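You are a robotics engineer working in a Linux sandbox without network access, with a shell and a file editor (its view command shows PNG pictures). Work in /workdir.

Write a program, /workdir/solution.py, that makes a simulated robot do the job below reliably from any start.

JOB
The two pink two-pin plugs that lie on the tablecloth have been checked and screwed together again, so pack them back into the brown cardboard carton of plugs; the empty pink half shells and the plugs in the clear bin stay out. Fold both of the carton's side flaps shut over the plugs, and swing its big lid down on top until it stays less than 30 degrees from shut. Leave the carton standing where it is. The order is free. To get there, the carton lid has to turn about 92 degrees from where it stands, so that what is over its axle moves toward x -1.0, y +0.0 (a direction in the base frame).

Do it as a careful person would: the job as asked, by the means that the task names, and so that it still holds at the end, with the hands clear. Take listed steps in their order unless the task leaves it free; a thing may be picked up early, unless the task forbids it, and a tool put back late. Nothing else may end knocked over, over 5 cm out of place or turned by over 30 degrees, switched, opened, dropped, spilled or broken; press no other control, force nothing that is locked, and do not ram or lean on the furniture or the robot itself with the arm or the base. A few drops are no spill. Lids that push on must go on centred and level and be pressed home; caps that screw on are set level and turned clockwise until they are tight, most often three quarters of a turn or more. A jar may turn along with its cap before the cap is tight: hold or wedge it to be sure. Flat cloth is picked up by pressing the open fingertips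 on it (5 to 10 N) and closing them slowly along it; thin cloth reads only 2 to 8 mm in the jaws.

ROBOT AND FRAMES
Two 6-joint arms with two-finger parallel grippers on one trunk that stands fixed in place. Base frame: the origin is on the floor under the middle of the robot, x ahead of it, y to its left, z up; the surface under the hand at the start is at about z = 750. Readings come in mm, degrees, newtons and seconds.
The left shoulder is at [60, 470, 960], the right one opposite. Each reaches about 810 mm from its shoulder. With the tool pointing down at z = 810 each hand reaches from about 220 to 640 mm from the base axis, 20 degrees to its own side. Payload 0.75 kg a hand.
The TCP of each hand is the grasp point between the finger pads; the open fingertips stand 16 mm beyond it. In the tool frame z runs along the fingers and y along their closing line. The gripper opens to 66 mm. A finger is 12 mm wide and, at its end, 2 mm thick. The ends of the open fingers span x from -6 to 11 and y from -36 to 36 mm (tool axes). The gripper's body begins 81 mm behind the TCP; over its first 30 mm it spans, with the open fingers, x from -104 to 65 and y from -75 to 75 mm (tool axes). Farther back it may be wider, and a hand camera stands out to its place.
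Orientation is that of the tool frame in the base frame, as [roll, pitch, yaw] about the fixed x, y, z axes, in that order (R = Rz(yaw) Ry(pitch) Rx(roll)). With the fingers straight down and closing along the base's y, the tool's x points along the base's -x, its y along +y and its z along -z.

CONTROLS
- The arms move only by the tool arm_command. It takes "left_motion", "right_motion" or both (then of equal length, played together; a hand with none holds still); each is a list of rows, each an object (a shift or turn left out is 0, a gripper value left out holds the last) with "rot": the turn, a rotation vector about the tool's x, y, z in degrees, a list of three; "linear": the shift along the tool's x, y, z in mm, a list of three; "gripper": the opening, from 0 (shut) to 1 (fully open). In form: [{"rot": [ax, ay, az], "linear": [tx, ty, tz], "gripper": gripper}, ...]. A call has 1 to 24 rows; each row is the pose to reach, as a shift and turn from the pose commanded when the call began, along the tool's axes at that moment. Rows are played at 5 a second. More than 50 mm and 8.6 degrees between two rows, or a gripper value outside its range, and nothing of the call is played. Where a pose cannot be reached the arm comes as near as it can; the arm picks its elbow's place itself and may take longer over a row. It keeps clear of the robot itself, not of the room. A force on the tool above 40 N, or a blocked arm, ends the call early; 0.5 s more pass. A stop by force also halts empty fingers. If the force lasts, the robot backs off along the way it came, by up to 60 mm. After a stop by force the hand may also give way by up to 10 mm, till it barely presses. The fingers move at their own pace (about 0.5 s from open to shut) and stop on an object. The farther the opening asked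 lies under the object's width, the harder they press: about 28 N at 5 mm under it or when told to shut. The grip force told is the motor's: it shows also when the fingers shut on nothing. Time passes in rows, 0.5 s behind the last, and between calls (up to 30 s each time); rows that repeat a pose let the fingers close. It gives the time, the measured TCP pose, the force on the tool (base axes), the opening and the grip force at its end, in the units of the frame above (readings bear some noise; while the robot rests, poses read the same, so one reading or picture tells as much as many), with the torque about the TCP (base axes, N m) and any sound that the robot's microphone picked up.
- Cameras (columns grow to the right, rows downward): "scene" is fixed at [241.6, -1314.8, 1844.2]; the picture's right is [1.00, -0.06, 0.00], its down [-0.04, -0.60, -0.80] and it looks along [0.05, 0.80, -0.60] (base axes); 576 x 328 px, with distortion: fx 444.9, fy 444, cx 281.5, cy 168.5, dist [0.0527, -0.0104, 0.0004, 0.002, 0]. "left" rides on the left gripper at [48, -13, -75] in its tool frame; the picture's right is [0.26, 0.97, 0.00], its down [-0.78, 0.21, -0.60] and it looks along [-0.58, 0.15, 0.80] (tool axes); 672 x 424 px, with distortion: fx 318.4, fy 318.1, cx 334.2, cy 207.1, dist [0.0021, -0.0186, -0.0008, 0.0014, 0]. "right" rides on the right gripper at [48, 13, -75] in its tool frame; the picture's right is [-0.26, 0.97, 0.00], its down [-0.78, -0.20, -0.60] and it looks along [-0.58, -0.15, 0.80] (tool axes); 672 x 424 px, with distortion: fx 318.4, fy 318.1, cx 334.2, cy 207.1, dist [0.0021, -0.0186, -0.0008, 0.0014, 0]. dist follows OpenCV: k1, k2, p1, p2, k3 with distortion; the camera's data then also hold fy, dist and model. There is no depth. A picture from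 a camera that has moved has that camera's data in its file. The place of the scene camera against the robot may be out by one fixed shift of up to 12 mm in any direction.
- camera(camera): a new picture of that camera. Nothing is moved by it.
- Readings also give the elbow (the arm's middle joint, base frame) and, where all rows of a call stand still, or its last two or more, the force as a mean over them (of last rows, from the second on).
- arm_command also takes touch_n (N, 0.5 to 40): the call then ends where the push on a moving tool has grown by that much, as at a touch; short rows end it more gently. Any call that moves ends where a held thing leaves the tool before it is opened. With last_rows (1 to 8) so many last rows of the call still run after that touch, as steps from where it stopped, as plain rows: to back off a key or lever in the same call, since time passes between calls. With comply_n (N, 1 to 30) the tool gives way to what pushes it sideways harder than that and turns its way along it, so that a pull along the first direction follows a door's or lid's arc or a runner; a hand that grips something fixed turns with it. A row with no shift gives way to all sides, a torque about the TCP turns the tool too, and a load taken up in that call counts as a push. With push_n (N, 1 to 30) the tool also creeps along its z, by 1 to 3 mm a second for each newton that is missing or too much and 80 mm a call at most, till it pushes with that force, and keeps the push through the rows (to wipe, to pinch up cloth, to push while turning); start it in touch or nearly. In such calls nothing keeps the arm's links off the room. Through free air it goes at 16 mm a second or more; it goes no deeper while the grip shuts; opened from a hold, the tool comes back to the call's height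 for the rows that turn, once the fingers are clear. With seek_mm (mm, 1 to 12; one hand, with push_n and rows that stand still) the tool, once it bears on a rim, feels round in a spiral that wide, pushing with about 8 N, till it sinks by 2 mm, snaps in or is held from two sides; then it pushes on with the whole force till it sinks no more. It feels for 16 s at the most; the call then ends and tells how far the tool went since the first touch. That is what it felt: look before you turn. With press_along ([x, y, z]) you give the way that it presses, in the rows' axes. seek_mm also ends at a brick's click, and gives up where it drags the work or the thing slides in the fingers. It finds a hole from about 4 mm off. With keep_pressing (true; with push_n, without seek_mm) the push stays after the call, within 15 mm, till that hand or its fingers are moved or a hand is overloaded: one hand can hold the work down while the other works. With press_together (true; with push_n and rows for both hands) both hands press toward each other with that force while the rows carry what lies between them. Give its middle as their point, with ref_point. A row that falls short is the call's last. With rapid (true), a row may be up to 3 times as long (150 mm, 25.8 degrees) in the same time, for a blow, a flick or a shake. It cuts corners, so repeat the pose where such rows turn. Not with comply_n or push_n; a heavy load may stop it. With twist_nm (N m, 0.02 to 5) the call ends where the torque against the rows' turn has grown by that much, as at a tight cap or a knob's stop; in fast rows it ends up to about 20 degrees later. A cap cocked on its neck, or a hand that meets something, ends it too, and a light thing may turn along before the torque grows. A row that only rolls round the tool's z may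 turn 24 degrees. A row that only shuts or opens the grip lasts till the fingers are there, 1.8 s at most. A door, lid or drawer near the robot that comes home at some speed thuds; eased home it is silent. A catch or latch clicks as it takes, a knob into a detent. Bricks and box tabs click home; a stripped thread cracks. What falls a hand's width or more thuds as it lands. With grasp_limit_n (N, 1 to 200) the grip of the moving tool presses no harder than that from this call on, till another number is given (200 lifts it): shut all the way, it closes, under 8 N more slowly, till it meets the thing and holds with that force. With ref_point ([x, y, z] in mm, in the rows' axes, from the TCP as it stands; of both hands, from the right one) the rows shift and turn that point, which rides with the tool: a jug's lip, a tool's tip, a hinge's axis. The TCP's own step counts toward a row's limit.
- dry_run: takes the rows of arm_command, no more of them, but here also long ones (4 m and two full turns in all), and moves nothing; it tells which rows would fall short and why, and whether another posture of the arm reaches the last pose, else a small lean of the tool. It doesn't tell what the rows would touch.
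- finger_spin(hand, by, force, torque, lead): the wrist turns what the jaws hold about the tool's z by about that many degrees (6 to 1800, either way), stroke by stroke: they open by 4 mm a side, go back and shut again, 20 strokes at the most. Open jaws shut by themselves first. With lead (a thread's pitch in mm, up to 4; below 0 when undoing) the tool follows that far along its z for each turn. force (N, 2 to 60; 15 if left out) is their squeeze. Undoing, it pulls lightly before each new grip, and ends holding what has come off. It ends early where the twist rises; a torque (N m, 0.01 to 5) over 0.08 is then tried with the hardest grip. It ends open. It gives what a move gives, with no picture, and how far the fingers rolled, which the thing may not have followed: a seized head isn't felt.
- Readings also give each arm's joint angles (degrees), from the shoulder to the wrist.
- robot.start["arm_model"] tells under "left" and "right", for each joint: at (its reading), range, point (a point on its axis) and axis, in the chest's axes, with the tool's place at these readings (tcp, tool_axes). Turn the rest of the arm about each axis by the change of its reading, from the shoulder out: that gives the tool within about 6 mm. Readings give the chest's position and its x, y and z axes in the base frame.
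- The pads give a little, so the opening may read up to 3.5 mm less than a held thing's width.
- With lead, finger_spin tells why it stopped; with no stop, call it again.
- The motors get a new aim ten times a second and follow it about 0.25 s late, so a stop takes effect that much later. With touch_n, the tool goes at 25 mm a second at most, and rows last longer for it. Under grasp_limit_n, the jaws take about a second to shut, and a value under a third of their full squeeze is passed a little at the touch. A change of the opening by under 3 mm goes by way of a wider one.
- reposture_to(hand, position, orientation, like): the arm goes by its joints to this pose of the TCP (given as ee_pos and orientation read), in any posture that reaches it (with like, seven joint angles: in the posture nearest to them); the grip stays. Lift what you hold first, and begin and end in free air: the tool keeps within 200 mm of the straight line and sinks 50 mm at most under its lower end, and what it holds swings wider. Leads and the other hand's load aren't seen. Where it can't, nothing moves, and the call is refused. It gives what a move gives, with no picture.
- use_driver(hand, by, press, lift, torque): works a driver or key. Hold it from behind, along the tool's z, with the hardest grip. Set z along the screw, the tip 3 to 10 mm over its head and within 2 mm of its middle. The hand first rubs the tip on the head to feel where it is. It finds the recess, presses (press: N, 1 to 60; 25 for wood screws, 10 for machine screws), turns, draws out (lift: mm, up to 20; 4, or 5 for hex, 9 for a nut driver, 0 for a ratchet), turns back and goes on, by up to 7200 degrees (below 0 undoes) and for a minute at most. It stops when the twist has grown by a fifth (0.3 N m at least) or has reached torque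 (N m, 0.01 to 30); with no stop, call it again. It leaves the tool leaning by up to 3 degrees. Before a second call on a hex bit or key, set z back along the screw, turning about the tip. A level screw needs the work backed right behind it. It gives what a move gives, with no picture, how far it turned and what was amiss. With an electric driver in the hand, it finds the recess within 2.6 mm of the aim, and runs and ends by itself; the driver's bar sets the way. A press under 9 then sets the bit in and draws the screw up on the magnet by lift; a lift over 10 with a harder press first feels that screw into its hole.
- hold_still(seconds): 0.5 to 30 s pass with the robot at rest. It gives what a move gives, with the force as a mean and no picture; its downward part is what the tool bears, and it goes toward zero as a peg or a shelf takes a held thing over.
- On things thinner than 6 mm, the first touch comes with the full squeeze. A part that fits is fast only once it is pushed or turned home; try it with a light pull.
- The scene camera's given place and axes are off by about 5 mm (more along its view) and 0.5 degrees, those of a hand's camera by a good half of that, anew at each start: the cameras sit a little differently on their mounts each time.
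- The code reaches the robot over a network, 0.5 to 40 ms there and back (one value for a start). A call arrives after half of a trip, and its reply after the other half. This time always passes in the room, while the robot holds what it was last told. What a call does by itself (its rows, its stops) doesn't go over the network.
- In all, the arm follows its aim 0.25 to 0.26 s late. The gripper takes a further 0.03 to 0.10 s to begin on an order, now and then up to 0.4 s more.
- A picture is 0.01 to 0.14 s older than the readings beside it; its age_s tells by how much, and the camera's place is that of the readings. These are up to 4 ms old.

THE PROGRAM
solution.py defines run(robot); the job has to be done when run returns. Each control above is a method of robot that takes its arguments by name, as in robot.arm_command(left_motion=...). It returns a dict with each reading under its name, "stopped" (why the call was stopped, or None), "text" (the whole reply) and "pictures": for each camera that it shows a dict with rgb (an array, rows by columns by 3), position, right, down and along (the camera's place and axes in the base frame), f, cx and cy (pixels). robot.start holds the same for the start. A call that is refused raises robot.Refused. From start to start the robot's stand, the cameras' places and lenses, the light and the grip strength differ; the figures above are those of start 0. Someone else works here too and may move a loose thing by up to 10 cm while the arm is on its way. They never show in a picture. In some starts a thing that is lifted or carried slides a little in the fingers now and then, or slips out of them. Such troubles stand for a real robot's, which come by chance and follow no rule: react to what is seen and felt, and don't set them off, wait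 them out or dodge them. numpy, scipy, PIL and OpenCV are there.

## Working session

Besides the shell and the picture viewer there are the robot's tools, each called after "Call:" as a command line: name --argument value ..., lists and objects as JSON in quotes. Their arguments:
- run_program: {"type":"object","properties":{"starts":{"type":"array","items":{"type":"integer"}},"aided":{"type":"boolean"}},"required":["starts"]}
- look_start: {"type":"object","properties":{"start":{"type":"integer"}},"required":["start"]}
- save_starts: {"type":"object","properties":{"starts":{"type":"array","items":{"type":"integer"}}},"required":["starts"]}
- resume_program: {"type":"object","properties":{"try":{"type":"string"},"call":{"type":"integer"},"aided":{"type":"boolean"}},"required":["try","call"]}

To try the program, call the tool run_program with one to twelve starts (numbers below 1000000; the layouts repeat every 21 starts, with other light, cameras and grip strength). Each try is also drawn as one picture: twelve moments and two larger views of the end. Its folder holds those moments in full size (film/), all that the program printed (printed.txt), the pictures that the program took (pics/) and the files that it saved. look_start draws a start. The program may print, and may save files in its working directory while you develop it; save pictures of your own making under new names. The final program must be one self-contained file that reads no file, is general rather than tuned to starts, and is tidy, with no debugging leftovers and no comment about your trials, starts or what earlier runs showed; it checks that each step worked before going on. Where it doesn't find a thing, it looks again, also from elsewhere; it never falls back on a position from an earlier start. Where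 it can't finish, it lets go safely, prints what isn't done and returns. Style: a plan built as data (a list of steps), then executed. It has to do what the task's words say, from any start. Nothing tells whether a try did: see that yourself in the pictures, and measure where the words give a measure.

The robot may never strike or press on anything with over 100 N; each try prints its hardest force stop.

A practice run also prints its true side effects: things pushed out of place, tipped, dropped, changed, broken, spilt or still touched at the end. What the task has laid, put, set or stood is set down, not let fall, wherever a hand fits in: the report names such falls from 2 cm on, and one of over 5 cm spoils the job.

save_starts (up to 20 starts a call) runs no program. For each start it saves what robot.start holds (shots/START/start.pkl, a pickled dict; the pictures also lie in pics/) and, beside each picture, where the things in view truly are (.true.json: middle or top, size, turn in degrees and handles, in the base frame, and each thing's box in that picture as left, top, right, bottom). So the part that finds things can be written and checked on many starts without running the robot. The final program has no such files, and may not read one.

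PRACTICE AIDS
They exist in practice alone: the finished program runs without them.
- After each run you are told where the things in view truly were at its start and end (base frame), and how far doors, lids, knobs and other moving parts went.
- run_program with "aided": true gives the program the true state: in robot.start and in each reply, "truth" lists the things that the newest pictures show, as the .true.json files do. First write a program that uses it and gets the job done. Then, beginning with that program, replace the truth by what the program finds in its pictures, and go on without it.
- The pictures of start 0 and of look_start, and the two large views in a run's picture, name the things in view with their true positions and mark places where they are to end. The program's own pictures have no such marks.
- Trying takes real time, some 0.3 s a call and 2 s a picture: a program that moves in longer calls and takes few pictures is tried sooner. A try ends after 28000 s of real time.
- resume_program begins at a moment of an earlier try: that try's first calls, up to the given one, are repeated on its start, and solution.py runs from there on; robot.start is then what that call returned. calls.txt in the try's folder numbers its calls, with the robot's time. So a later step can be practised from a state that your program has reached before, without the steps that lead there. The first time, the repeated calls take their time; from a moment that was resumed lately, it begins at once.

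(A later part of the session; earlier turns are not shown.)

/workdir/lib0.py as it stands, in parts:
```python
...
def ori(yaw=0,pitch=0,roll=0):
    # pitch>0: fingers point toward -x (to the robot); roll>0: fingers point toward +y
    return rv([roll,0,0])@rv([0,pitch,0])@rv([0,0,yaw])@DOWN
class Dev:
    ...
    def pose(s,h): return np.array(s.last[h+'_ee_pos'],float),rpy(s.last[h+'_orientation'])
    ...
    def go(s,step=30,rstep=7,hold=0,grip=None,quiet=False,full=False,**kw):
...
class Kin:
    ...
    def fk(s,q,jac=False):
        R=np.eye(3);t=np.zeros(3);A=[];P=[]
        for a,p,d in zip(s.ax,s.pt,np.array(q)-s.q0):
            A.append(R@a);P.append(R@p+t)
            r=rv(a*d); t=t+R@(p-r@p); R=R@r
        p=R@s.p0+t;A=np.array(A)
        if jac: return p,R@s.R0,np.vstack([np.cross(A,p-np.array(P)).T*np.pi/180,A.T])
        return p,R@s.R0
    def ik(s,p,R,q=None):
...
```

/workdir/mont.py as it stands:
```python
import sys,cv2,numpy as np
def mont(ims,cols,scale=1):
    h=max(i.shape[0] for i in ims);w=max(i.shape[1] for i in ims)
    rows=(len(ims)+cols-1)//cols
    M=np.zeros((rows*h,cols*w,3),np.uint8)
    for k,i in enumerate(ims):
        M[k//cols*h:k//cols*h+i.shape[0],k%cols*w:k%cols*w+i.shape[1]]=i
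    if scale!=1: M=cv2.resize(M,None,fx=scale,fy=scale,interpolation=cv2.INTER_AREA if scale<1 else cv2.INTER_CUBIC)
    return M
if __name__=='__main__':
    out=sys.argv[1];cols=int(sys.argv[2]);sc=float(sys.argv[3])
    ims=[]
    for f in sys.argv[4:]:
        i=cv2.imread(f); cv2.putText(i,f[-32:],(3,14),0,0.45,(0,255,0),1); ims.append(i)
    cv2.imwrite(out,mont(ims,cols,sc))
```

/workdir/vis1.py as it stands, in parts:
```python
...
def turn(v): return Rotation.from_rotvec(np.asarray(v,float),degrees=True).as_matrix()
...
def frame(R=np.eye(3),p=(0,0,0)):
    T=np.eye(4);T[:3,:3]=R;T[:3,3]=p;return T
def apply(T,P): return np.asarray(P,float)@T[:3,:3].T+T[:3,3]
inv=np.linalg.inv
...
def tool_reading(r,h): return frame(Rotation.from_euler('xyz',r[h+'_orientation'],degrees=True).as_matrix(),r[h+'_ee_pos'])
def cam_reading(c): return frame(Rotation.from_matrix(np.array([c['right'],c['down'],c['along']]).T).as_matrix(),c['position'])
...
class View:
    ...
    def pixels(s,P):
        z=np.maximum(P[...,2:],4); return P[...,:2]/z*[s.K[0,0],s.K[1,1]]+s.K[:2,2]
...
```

View /workdir/v/a.png

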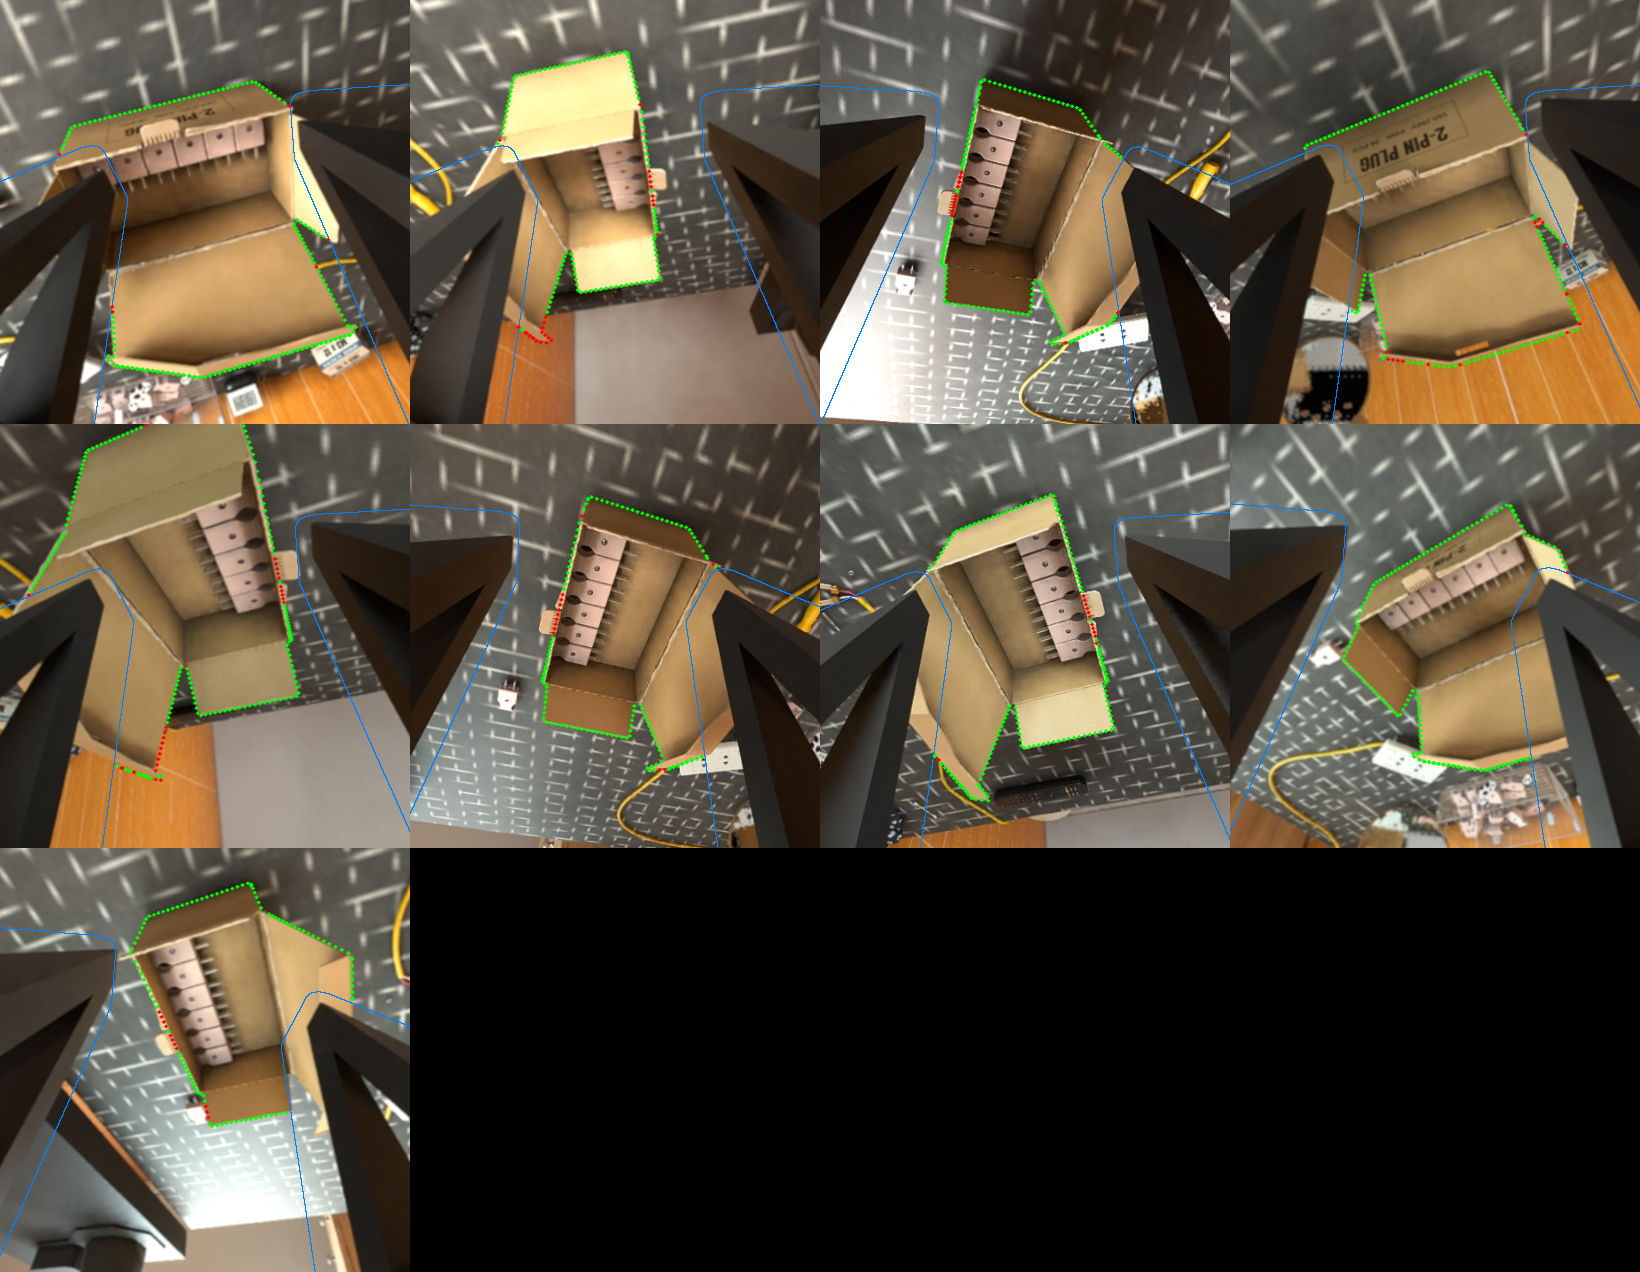

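```bash
cd /workdir; cat > t3.py <<'E'
from vis1 import *
from lib0 import Kin
import pickle
np.set_printoptions(precision=1,suppress=True,linewidth=200)
D=pickle.load(open('fits2.pkl','rb'))
for s in(3,4,14):
  st=pickle.load(open(f'shots/{s}/start.pkl','rb'))
  for h in('right','left'):
    K=Kin(st,h);ds=[d for d in D if d['s']==s and d['h']==h]
    sg=np.r_[[3]*6,[.3]*3,[2]*3];A=np.diag(sg**-2.);b=np.zeros(12);Js=[]
    for d in ds:
        _,R,J=K.fk(d['J'][K.idx],True);Jt=np.vstack([R.T@J[3:],R.T@J[:3]])
        M=np.eye(6);M[3:,:3]=np.cross(np.eye(3),-d['mount'][:3,3]).T*np.pi/180
        Jt=np.hstack([Jt,M]);Js.append(Jt)
        W=np.linalg.inv(np.linalg.inv(d['H'])*4+np.diag([.2]*3+[1]*3)**2);A+=Jt.T@W@Jt;b+=Jt.T@W@d['x']
    o=np.linalg.solve(A,b);print(s,h,o,'sd',np.sqrt(np.diag(np.linalg.inv(A))))
    for d,J in zip(ds,Js):
        R=d['tool'][:3,:3];r=d['x']-J@o;print('   ',d['i'],R@r[:3],R@r[3:],d['J'][K.idx])
E
python3 t3.py
```

```text
3 right [-0.6 -0.1  0.   1.8  0.1 -5.  -0.1  0.1 -0.1  3.9  1.9 -4.3] sd [0.1 0.3 0.3 0.1 0.2 0.3 0.1 0.2 0.3 0.8 0.9 1.2]
    3 [-0.3  0.4  0. ] [1.4 1.3 2. ] [54.9 22.4 64.6  5.3 85.5 54.7]
    4 [-0.1  0.1  0. ] [-0.1  0.   1.2] [52.3 26.7 66.7  5.9 78.5 51.4]
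    5 [-0.3 -0.  -0.2] [-0.4  2.  -1.1] [ 68.6  22.9  82.4 -18.6  65.4  75.5]
    6 [0.1 0.9 0.4] [ 4.4 -0.5  2.3] [52.4 18.4 69.6 -0.3 92.7  7.4]
    7 [-0.4  0.6  0.1] [1.6 0.9 2.6] [50.4 26.1 68.  -0.2 86.5  5.3]
    8 [ 0.6 -1.3 -0.2] [-3.9 -1.4 -4.2] [ 39.4  21.7  66.8  -0.1  93.4 -50.4]
    9 [0.  0.6 0.1] [ 2.4  0.4 -0.1] [ 29.2  11.9  89.7  13.3  72.8 -64.1]
    10 [0.7 0.7 0.3] [ 2.4 -2.  -2.9] [ 33.5  18.4  88.1  13.5  66.  -61.3]
    11 [-0.5  0.4  0. ] [ 0.1 -1.   2.4] [ 19.8  10.2 116.2  45.2  46.3 -98.6]
    12 [ 0.8  0.1 -0.3] [-1.1 -3.2 -3.1] [ 35.4  35.1  44.5   0.2 100.3 -84.2]
3 left [ 1.4  0.9 -1.1 -4.2  1.3  1.7 -0.6  0.3 -0.  -1.2  0.8  0.4] sd [0.2 0.5 0.7 0.3 0.5 0.4 0.2 0.2 0.3 1.3 1.5 1.8]
    21 [0.2 0.2 0.3] [-0.1  0.7 -4.4] [ 58.5  44.6  24.3  -0.1 111.4  13.6]
    22 [-0.3 -0.7  0.4] [-1.6 -0.6  0.9] [ 47.7  43.6  27.2   0.2 110.1 -42.2]
    23 [ 0.5 -0.3 -0. ] [-1.3 -0.7  2.6] [ 39.7  23.4  73.4  12.   75.5 -52.6]
    24 [ 0.6 -0.1 -0.2] [-0.4 -1.4  3. ] [ 43.   31.2  67.2  11.8  71.9 -49.7]
4 right [ 0.1 -0.4  0.7  2.  -3.1  3.7  0.2 -0.2  0.  -3.3  0.3  0.7] sd [0.1 0.3 0.4 0.1 0.3 0.3 0.1 0.2 0.3 0.8 1.  1.3]
    3 [-0.3  0.4 -0.3] [1.9 1.2 0.9] [58.3 34.4 44.   5.  93.  59. ]
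    4 [-0.3  0.3 -0.2] [1.  0.1 0.7] [55.7 37.4 47.6  5.4 86.5 55.9]
    5 [ 0.1 -0.1 -0.1] [ 0.2  0.8 -0.4] [ 71.   32.5  66.5 -18.4  72.3  75.9]
    6 [-0.2  0.5  0.1] [1.8 1.3 2. ] [56.  28.4 54.4  0.  97.7 11.2]
    7 [-0.5  0.2 -0.2] [0.2 1.  1.3] [54.2 36.  51.1  0.  93.1  9.3]
    8 [ 0.9 -1.8 -0.9] [-9.5 -2.2 -4.1] [ 44.   30.8  51.9   0.   98.8 -46.1]
    9 [ 0.6 -0.3 -0.1] [-1.1 -0.8 -3. ] [ 34.6  17.1  82.9  12.8  73.2 -58.4]
    10 [ 0.6 -0.2  0. ] [-0.8 -0.8 -2.6] [ 38.8  24.3  78.8  12.6  68.1 -55. ]
    11 [-0.2 -0.6 -0.1] [-1.3  0.3 -0.1] [ 27.2  13.2 111.8  44.1  43.1 -91.2]
4 left [ 0.9  0.4 -0.6 -1.6 -0.   2.4  0.3  0.2  0.  -2.4 -0.9  0.2] sd [0.2 0.4 0.7 0.2 0.5 0.4 0.2 0.2 0.3 1.  1.2 1.6]
    20 [-1.   0.2 -0.6] [1.3 5.2 0.6] [57.9 34.1 44.4  5.4 92.7 58.6]
    21 [-0.4  0.6 -0.2] [2.5 1.6 1.1] [55.8 29.9 52.9  0.3 98.3 11.2]
    22 [0.3 0.2 0.2] [ 0.5 -0.9  1. ] [54.  35.5 51.7  0.3 92.8  9.3]
    23 [ 0.5  0.9 -0.3] [ 3.5 -1.6  1.5] [ 43.7  30.5  52.3   0.3  98.9 -45.9]
    24 [-0.5 -1.   0.4] [-4.6  0.9 -2.7] [ 34.7  16.8  83.3  13.1  72.8 -58.2]
    25 [ 0.4  0.3 -0.1] [ 1.  -0.9  0.7] [ 38.6  24.3  78.7  13.   68.1 -55.4]
14 right [ 0.4  0.8 -0.4 -1.5 -0.3  4.5 -0.1 -0.   0.  -2.   1.1 -0.2] sd [0.1 0.4 0.4 0.1 0.3 0.4 0.2 0.2 0.3 1.  1.2 1.6]
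    3 [-0.5  0.5 -0.3] [2.1 2.3 1.3] [ 72.5  43.   44.5 -17.4  81.9  74.1]
    4 [-0.5  0.3 -0. ] [0.8 1.9 2.9] [ 59.   45.2  22.2  -0.3 112.2  13.9]
    5 [ 0.1 -1.  -0.6] [-4.6  0.4 -0.3] [ 47.9  44.   28.6   0.2 109.2 -41.9]
    6 [-0.6  0.6  0.1] [1.6 2.  2.1] [ 39.8  23.3  73.9  12.   75.2 -52.4]
    7 [ 0.7  0.3 -0. ] [ 0.6 -1.9 -2.3] [ 43.1  31.4  66.8  11.8  71.8 -49.7]
    8 [-0.4  0.3  0.1] [0.4 0.4 1.1] [ 33.7  17.8 105.2  41.1  41.1 -82.5]
14 left [-1.4 -0.9  0.3  3.5  0.3 -3.1  0.1 -0.1  0.1 -2.5 -3.1 -1.2] sd [0.2 0.3 0.5 0.2 0.4 0.4 0.2 0.2 0.3 1.  1.  1.5]
    17 [-0.7  0.3 -0.4] [1.7 4.  0.8] [54.7 22.4 64.   5.7 85.3 54.7]
    18 [-0.2  0.5 -0.3] [2.8 0.6 1.5] [52.3 19.8 68.7  0.2 92.4  7.6]
    19 [ 0.3  0.3 -0. ] [ 0.4 -1.1  1.3] [50.5 25.8 67.9  0.1 86.4  5.7]
    20 [ 0.3  0.8 -0.3] [ 4.  -1.6  1. ] [ 39.2  22.1  65.9   0.4  93.8 -50.8]
    21 [ 0.3  0.2 -0. ] [1.  0.1 1.8] [ 28.7  12.1  89.9  14.   72.6 -64.9]
    22 [ 0.2  0.3 -0.1] [0.6 0.1 0.6] [ 33.6  18.8  87.6  14.   66.1 -61.4]
    23 [-0.4 -0.3  0.1] [-2.1  1.5 -1.4] [ 35.   35.4  43.8   0.4 100.6 -84.6]
```

```bash
cd /workdir; cat > t4.py <<'E'
from vis1 import *
from lib0 import Kin
import pickle
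from mont import mont
O={4:[0.1,-0.4,0.7,2.,-3.1,3.7,0.2,-0.2,0.,-3.3,0.3,0.7],3:[-0.6,-0.1,0.,1.8,0.1,-5.,-0.1,0.1,-0.1,3.9,1.9,-4.3]}
ims=[]
for s,y0,ii in((4,0,((14,450),(15,450),(19,350))),(3,-50,((15,450),(16,450),(20,350)))):
    log=pickle.load(open(f'runs/006_start{s}/log.pkl','rb'));st=log[0][2];K=Kin(st,'right');o=np.array(O[s])
    mount=inv(tool_reading(st,'right'))@cam_reading(st['pictures']['right'])
    for i,x in ii:
        r=log[i][2];v=View(r['pictures']['right'],mount);q=np.array(r['right_joint angles'])[K.idx]
        p,R=K.fk(q);p2,R2=K.fk(q+o[:6]);T=frame(R2,p2)@inv(frame(R,p))@v.pose@inv(mount)@frame(turn(o[6:9]),o[9:])@mount
        k=6;a,b=np.meshgrid(np.arange(-30,30,1/k),np.arange(-40,50,1/k))
        u=v.pixels(apply(inv(T),np.dstack([a+x,b+y0-222,a*0+766]))).astype(np.float32)
        m=cv2.remap(v.rgb[:,:,::-1],u[...,0],u[...,1],cv2.INTER_CUBIC)
        for g in range(-20,30,10):
            for h in range(-30,50,10): cv2.drawMarker(m,((g+30)*k,(h+40)*k),(0,200,0) if g or h else (0,0,255),0,7)
        ims.append(m)
cv2.imwrite('v/a.png',mont(ims[:2]+ims[3:],5))
E
python3 t4.py
```

```text
(no output)
```

View /workdir/v/a.png

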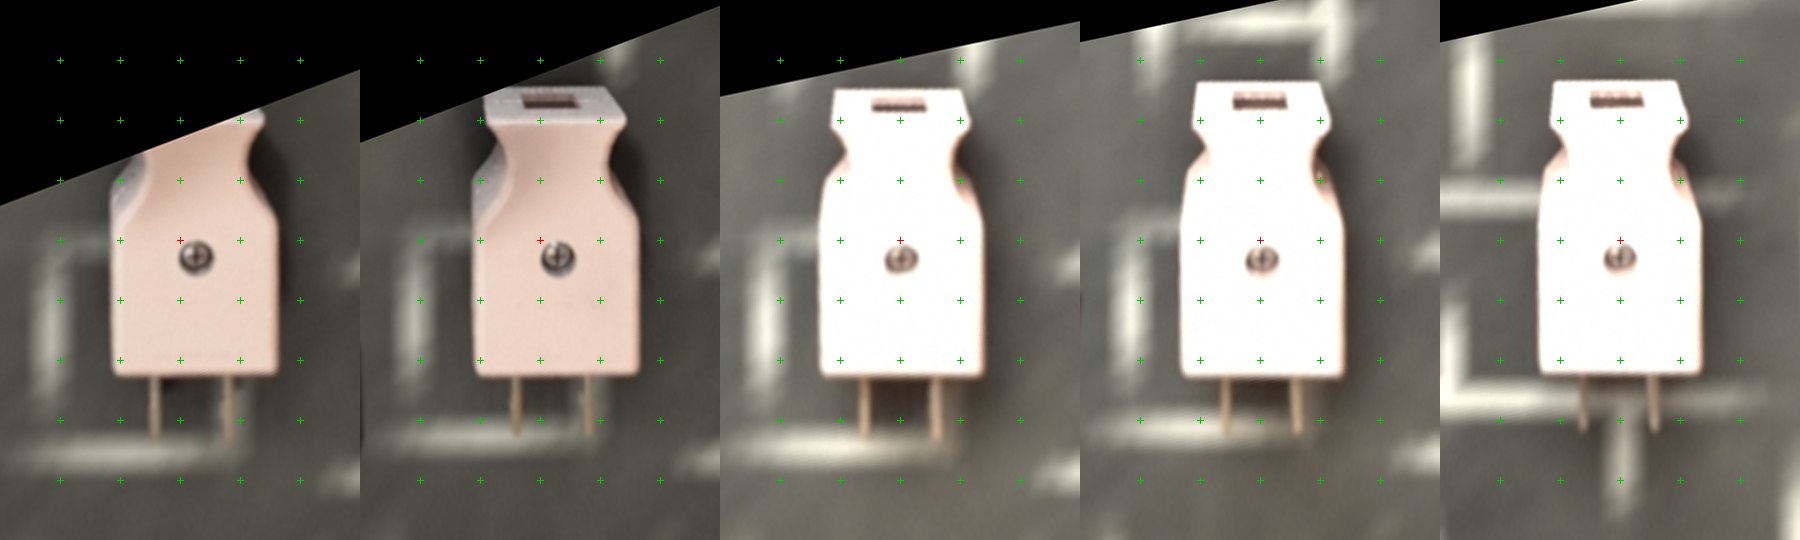

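```bash
cd /workdir; cat > e5.py <<'E'
def run(robot):
    d=Dev(robot); rng=np.random.default_rng(1); out=[]
    d.go(left=[([300,330,1020],ori())],right=[([300,-330,1000],ori())],hold=1,quiet=True)
    K={h:Kin(robot.start,h) for h in('left','right')}
    for k in range(45):
        a={}
        for h,s in(('left',1),('right',-1)):
            if k%3==0: a[h]=[([rng.uniform(320,440),s*rng.uniform(190,300),rng.uniform(930,990)],ori(-s*rng.uniform(0,90),rng.uniform(-20,0),-s*rng.uniform(0,20)))]
            else: a[h]=[(d.cmd[h][0]+rng.normal(size=3)*[5,5,8],d.cmd[h][1])]
        d.go(**a,hold=1,quiet=True,step=30 if k%3==0 else 6)
        for h in a:
            q=np.array(d.last[h+'_joint angles'])[K[h].idx]
            out.append((h,K[h].ik(*d.cmd[h],q)[0],q,K[h].fk(q)[0]-d.pose(h)[0]))
    pickle.dump(out,open('lag.pkl','wb'))
E
cat lib0.py e5.py > solution.py; python3 - <<'E'
from vis1 import *
import pickle
np.set_printoptions(precision=1,suppress=True,linewidth=200)
for s in range(0,21,3):
    st=pickle.load(open(f'shots/{s}/start.pkl','rb'))
    print(s,*[(m[:3,3],m[:3,2]*100,st['pictures'][h]['f']) for h in('left','right') for m in [inv(tool_reading(st,h))@cam_reading(st['pictures'][h])]])
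E
```

```text
0 (array([ 47.3, -14. , -73.4]), array([-57.7,  15.3,  80.2]), 318.4) (array([ 48.7,  13.5, -74.6]), array([-57.8, -15.3,  80.2]), 318.4)
3 (array([ 48.2, -13.8, -73.8]), array([-57.8,  15.3,  80.1]), 318.4) (array([ 48.2,  13.7, -74.7]), array([-57.8, -15.3,  80.2]), 318.4)
6 (array([ 48.4, -11.8, -73.7]), array([-57.7,  15.3,  80.3]), 318.4) (array([ 48.3,  12. , -74.7]), array([-57.7, -15.3,  80.2]), 318.4)
9 (array([ 46.6, -13. , -73.4]), array([-57.6,  15.2,  80.3]), 318.4) (array([ 49.1,  13.1, -74.8]), array([-57.6, -15.4,  80.3]), 318.4)
12 (array([ 47.1, -12.8, -73.7]), array([-57.8,  15.2,  80.2]), 318.4) (array([ 49.1,  12.8, -74.8]), array([-57.7, -15.3,  80.2]), 318.4)
15 (array([ 46.6, -12.2, -73.8]), array([-57.6,  15.3,  80.3]), 318.4) (array([ 49.5,  12.4, -74.7]), array([-57.6, -15.4,  80.3]), 318.4)
18 (array([ 46.8, -13.7, -73.5]), array([-57.7,  15.3,  80.2]), 318.4) (array([ 49. ,  13.4, -74.7]), array([-57.7, -15.3,  80.2]), 318.4)
```

Call:
run_program --starts '[3,8]'

```text
start 3: the program ran to its end; ended at 72 s after 46 calls; force stops 0; side effects: none; picture: runs/007_start3/film.png
truly, at the start (base frame, mm): upper-row plug middle [450.0, -272.0, 754.0], turned 0.0 degrees; upper-row plug middle [350.0, -272.0, 754.0], turned 0.0 degrees; narrow carton flap middle [454.0, -147.0, 863.0], turned to 103.2 degrees (shut 0.0, open 120.0); wide carton flap middle [453.0, 49.0, 868.0], turned to 105.4 degrees (shut 0.0, open 120.0); carton lid middle [528.0, -47.0, 900.0], turned to 106.6 degrees (shut 0.0, open 150.0); carton lock tab middle [391.0, -59.0, 843.0], turned to 165.1 degrees (shut 0.0, open 120.0); new pink plug middle [429.0, 18.0, 795.0], turned -90.0 degrees; plug cover middle [350.0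, -272.0, 762.0], turned 0.0 degrees; new pink plug middle [429.0, -10.0, 795.0], turned -90.0 degrees; new pink plug middle [430.0, -124.0, 795.0], turned -90.0 degrees; plug pin middle [344.0, -249.0, 757.0], turned 0.0 degrees; plug pin middle [356.0, -249.0, 757.0], turned 0.0 degrees; new pink plug middle [429.0, -38.0, 795.0], turned -90.0 degrees; new pink plug middle [430.0, -95.0, 795.0], turned -90.0 degrees; new pink plug middle [430.0, -66.0, 795.0], turned -90.0 degrees; plug cover middle [450.0, -272.0, 762.0], turned 0.0 degrees
truly, at the end (base frame, mm): upper-row plug middle [450.0, -272.0, 754.0], turned 0.0 degrees; upper-row plug middle [350.0, -272.0, 754.0], turned 0.0 degrees; narrow carton flap middle [454.0, -147.0, 863.0], turned to 103.2 degrees (shut 0.0, open 120.0); wide carton flap middle [453.0, 49.0, 868.0], turned to 105.4 degrees (shut 0.0, open 120.0); carton lid middle [528.0, -47.0, 900.0], turned to 106.6 degrees (shut 0.0, open 150.0); plug cover middle [350.0, -272.0, 762.0], turned 0.0 degrees; plug pin middle [356.0, -249.0, 757.0], turned 0.0 degrees; plug cover middle [450.0, -272.0, 762.0], turned 0.0 degrees; new pink plug middle [430.0, -124.0, 795.0], turned -90.0 degrees; plug pin middle [444.0, -249.0, 757.0], turned 0.0 degrees; case screw middle [450.0, -270.0, 758.0], turned 0.0 degrees; plug pin middle [456.0, -249.0, 757.0], turned 0.0 degrees; carton lock tab middle [391.0, -59.0, 843.0], turned to 165.1 degrees (shut 0.0, open 120.0); new pink plug middle [430.0, -95.0, 795.0], turned -90.0 degrees; new pink plug middle [430.0, -66.0, 795.0], turned -90.0 degrees; remote control middle [578.0, 370.0, 761.0], turned -92.0 degrees
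truly, parts that move: narrow carton flap turns from 0 (shut) to 120 (open) degrees: 103.2 at the start, 103.2 to 103.2 on the way, 103.2 at the end; wide carton flap turns from 0 (shut) to 120 (open) degrees: 105.4 at the start, 105.4 to 105.4 on the way, 105.4 at the end; carton lid turns from 0 (shut) to 150 (open) degrees: 106.6 at the start, 106.6 to 106.6 on the way, 106.6 at the end; carton lock tab turns from 0 (shut) to 120 (open) degrees: 165.1 at the start, 165.1 to 165.1 on the way, 165.1 at the end

start 8: the program ran to its end; ended at 73 s after 46 calls; force stops 0; side effects: none; picture: runs/007_start8/film.png
truly, at the start (base frame, mm): upper-row plug middle [450.0, -172.0, 754.0], turned 0.0 degrees; upper-row plug middle [350.0, -172.0, 754.0], turned 0.0 degrees; narrow carton flap middle [454.0, -47.0, 863.0], turned to 103.2 degrees (shut 0.0, open 120.0); wide carton flap middle [453.0, 149.0, 868.0], turned to 105.4 degrees (shut 0.0, open 120.0); carton lid middle [528.0, 52.0, 900.0], turned to 106.6 degrees (shut 0.0, open 150.0); carton lock tab middle [391.0, 41.0, 843.0], turned to 165.1 degrees (shut 0.0, open 120.0); new pink plug middle [429.0, 118.0, 795.0], turned -90.0 degrees; new pink plug middle [429.0, 90.0, 795.0], turned -90.0 degrees; new pink plug middle [430.0, -24.0, 795.0], turned -90.0 degrees; new pink plug middle [429.0, 62.0, 795.0], turned -90.0 degrees; plug cover middle [350.0, -172.0, 762.0], turned 0.0 degrees; new pink plug middle [430.0, 5.0, 795.0], turned -90.0 degrees; plug pin middle [344.0, -149.0, 757.0], turned 0.0 degrees; new pink plug middle [430.0, 34.0, 795.0], turned -90.0 degrees; plug pin middle [356.0, -149.0, 757.0], turned 0.0 degrees; cardboard divider middle [453.0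, 49.0, 786.0], turned -90.0 degrees
truly, at the end (base frame, mm): upper-row plug middle [450.0, -172.0, 754.0], turned 0.0 degrees; upper-row plug middle [350.0, -172.0, 754.0], turned 0.0 degrees; narrow carton flap middle [454.0, -47.0, 863.0], turned to 103.2 degrees (shut 0.0, open 120.0); wide carton flap middle [453.0, 149.0, 868.0], turned to 105.4 degrees (shut 0.0, open 120.0); carton lid middle [528.0, 52.0, 900.0], turned to 106.6 degrees (shut 0.0, open 150.0); plug cover middle [350.0, -172.0, 762.0], turned 0.0 degrees; new pink plug middle [429.0, 118.0, 795.0], turned -90.0 degrees; plug cover middle [450.0, -172.0, 762.0], turned 0.0 degrees; plug pin middle [356.0, -149.0, 757.0], turned 0.0 degrees; plug pin middle [344.0, -149.0, 757.0], turned 0.0 degrees; plug pin middle [444.0, -149.0, 757.0], turned 0.0 degrees; plug pin middle [456.0, -149.0, 757.0], turned 0.0 degrees; new pink plug middle [429.0, 90.0, 795.0], turned -90.0 degrees; carton lock tab middle [391.0, 41.0, 843.0], turned to 165.1 degrees (shut 0.0, open 120.0); new pink plug middle [429.0, 62.0, 795.0], turned -90.0 degrees; cardboard divider middle [453.0, 49.0, 786.0], turned -90.0 degrees
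truly, parts that move: narrow carton flap turns from 0 (shut) to 120 (open) degrees: 103.2 at the start, 103.2 to 103.2 on the way, 103.2 at the end; wide carton flap turns from 0 (shut) to 120 (open) degrees: 105.4 at the start, 105.4 to 105.4 on the way, 105.4 at the end; carton lid turns from 0 (shut) to 150 (open) degrees: 106.6 at the start, 106.6 to 106.6 on the way, 106.6 at the end; carton lock tab turns from 0 (shut) to 120 (open) degrees: 165.1 at the start, 165.1 to 165.1 on the way, 165.1 at the end
```

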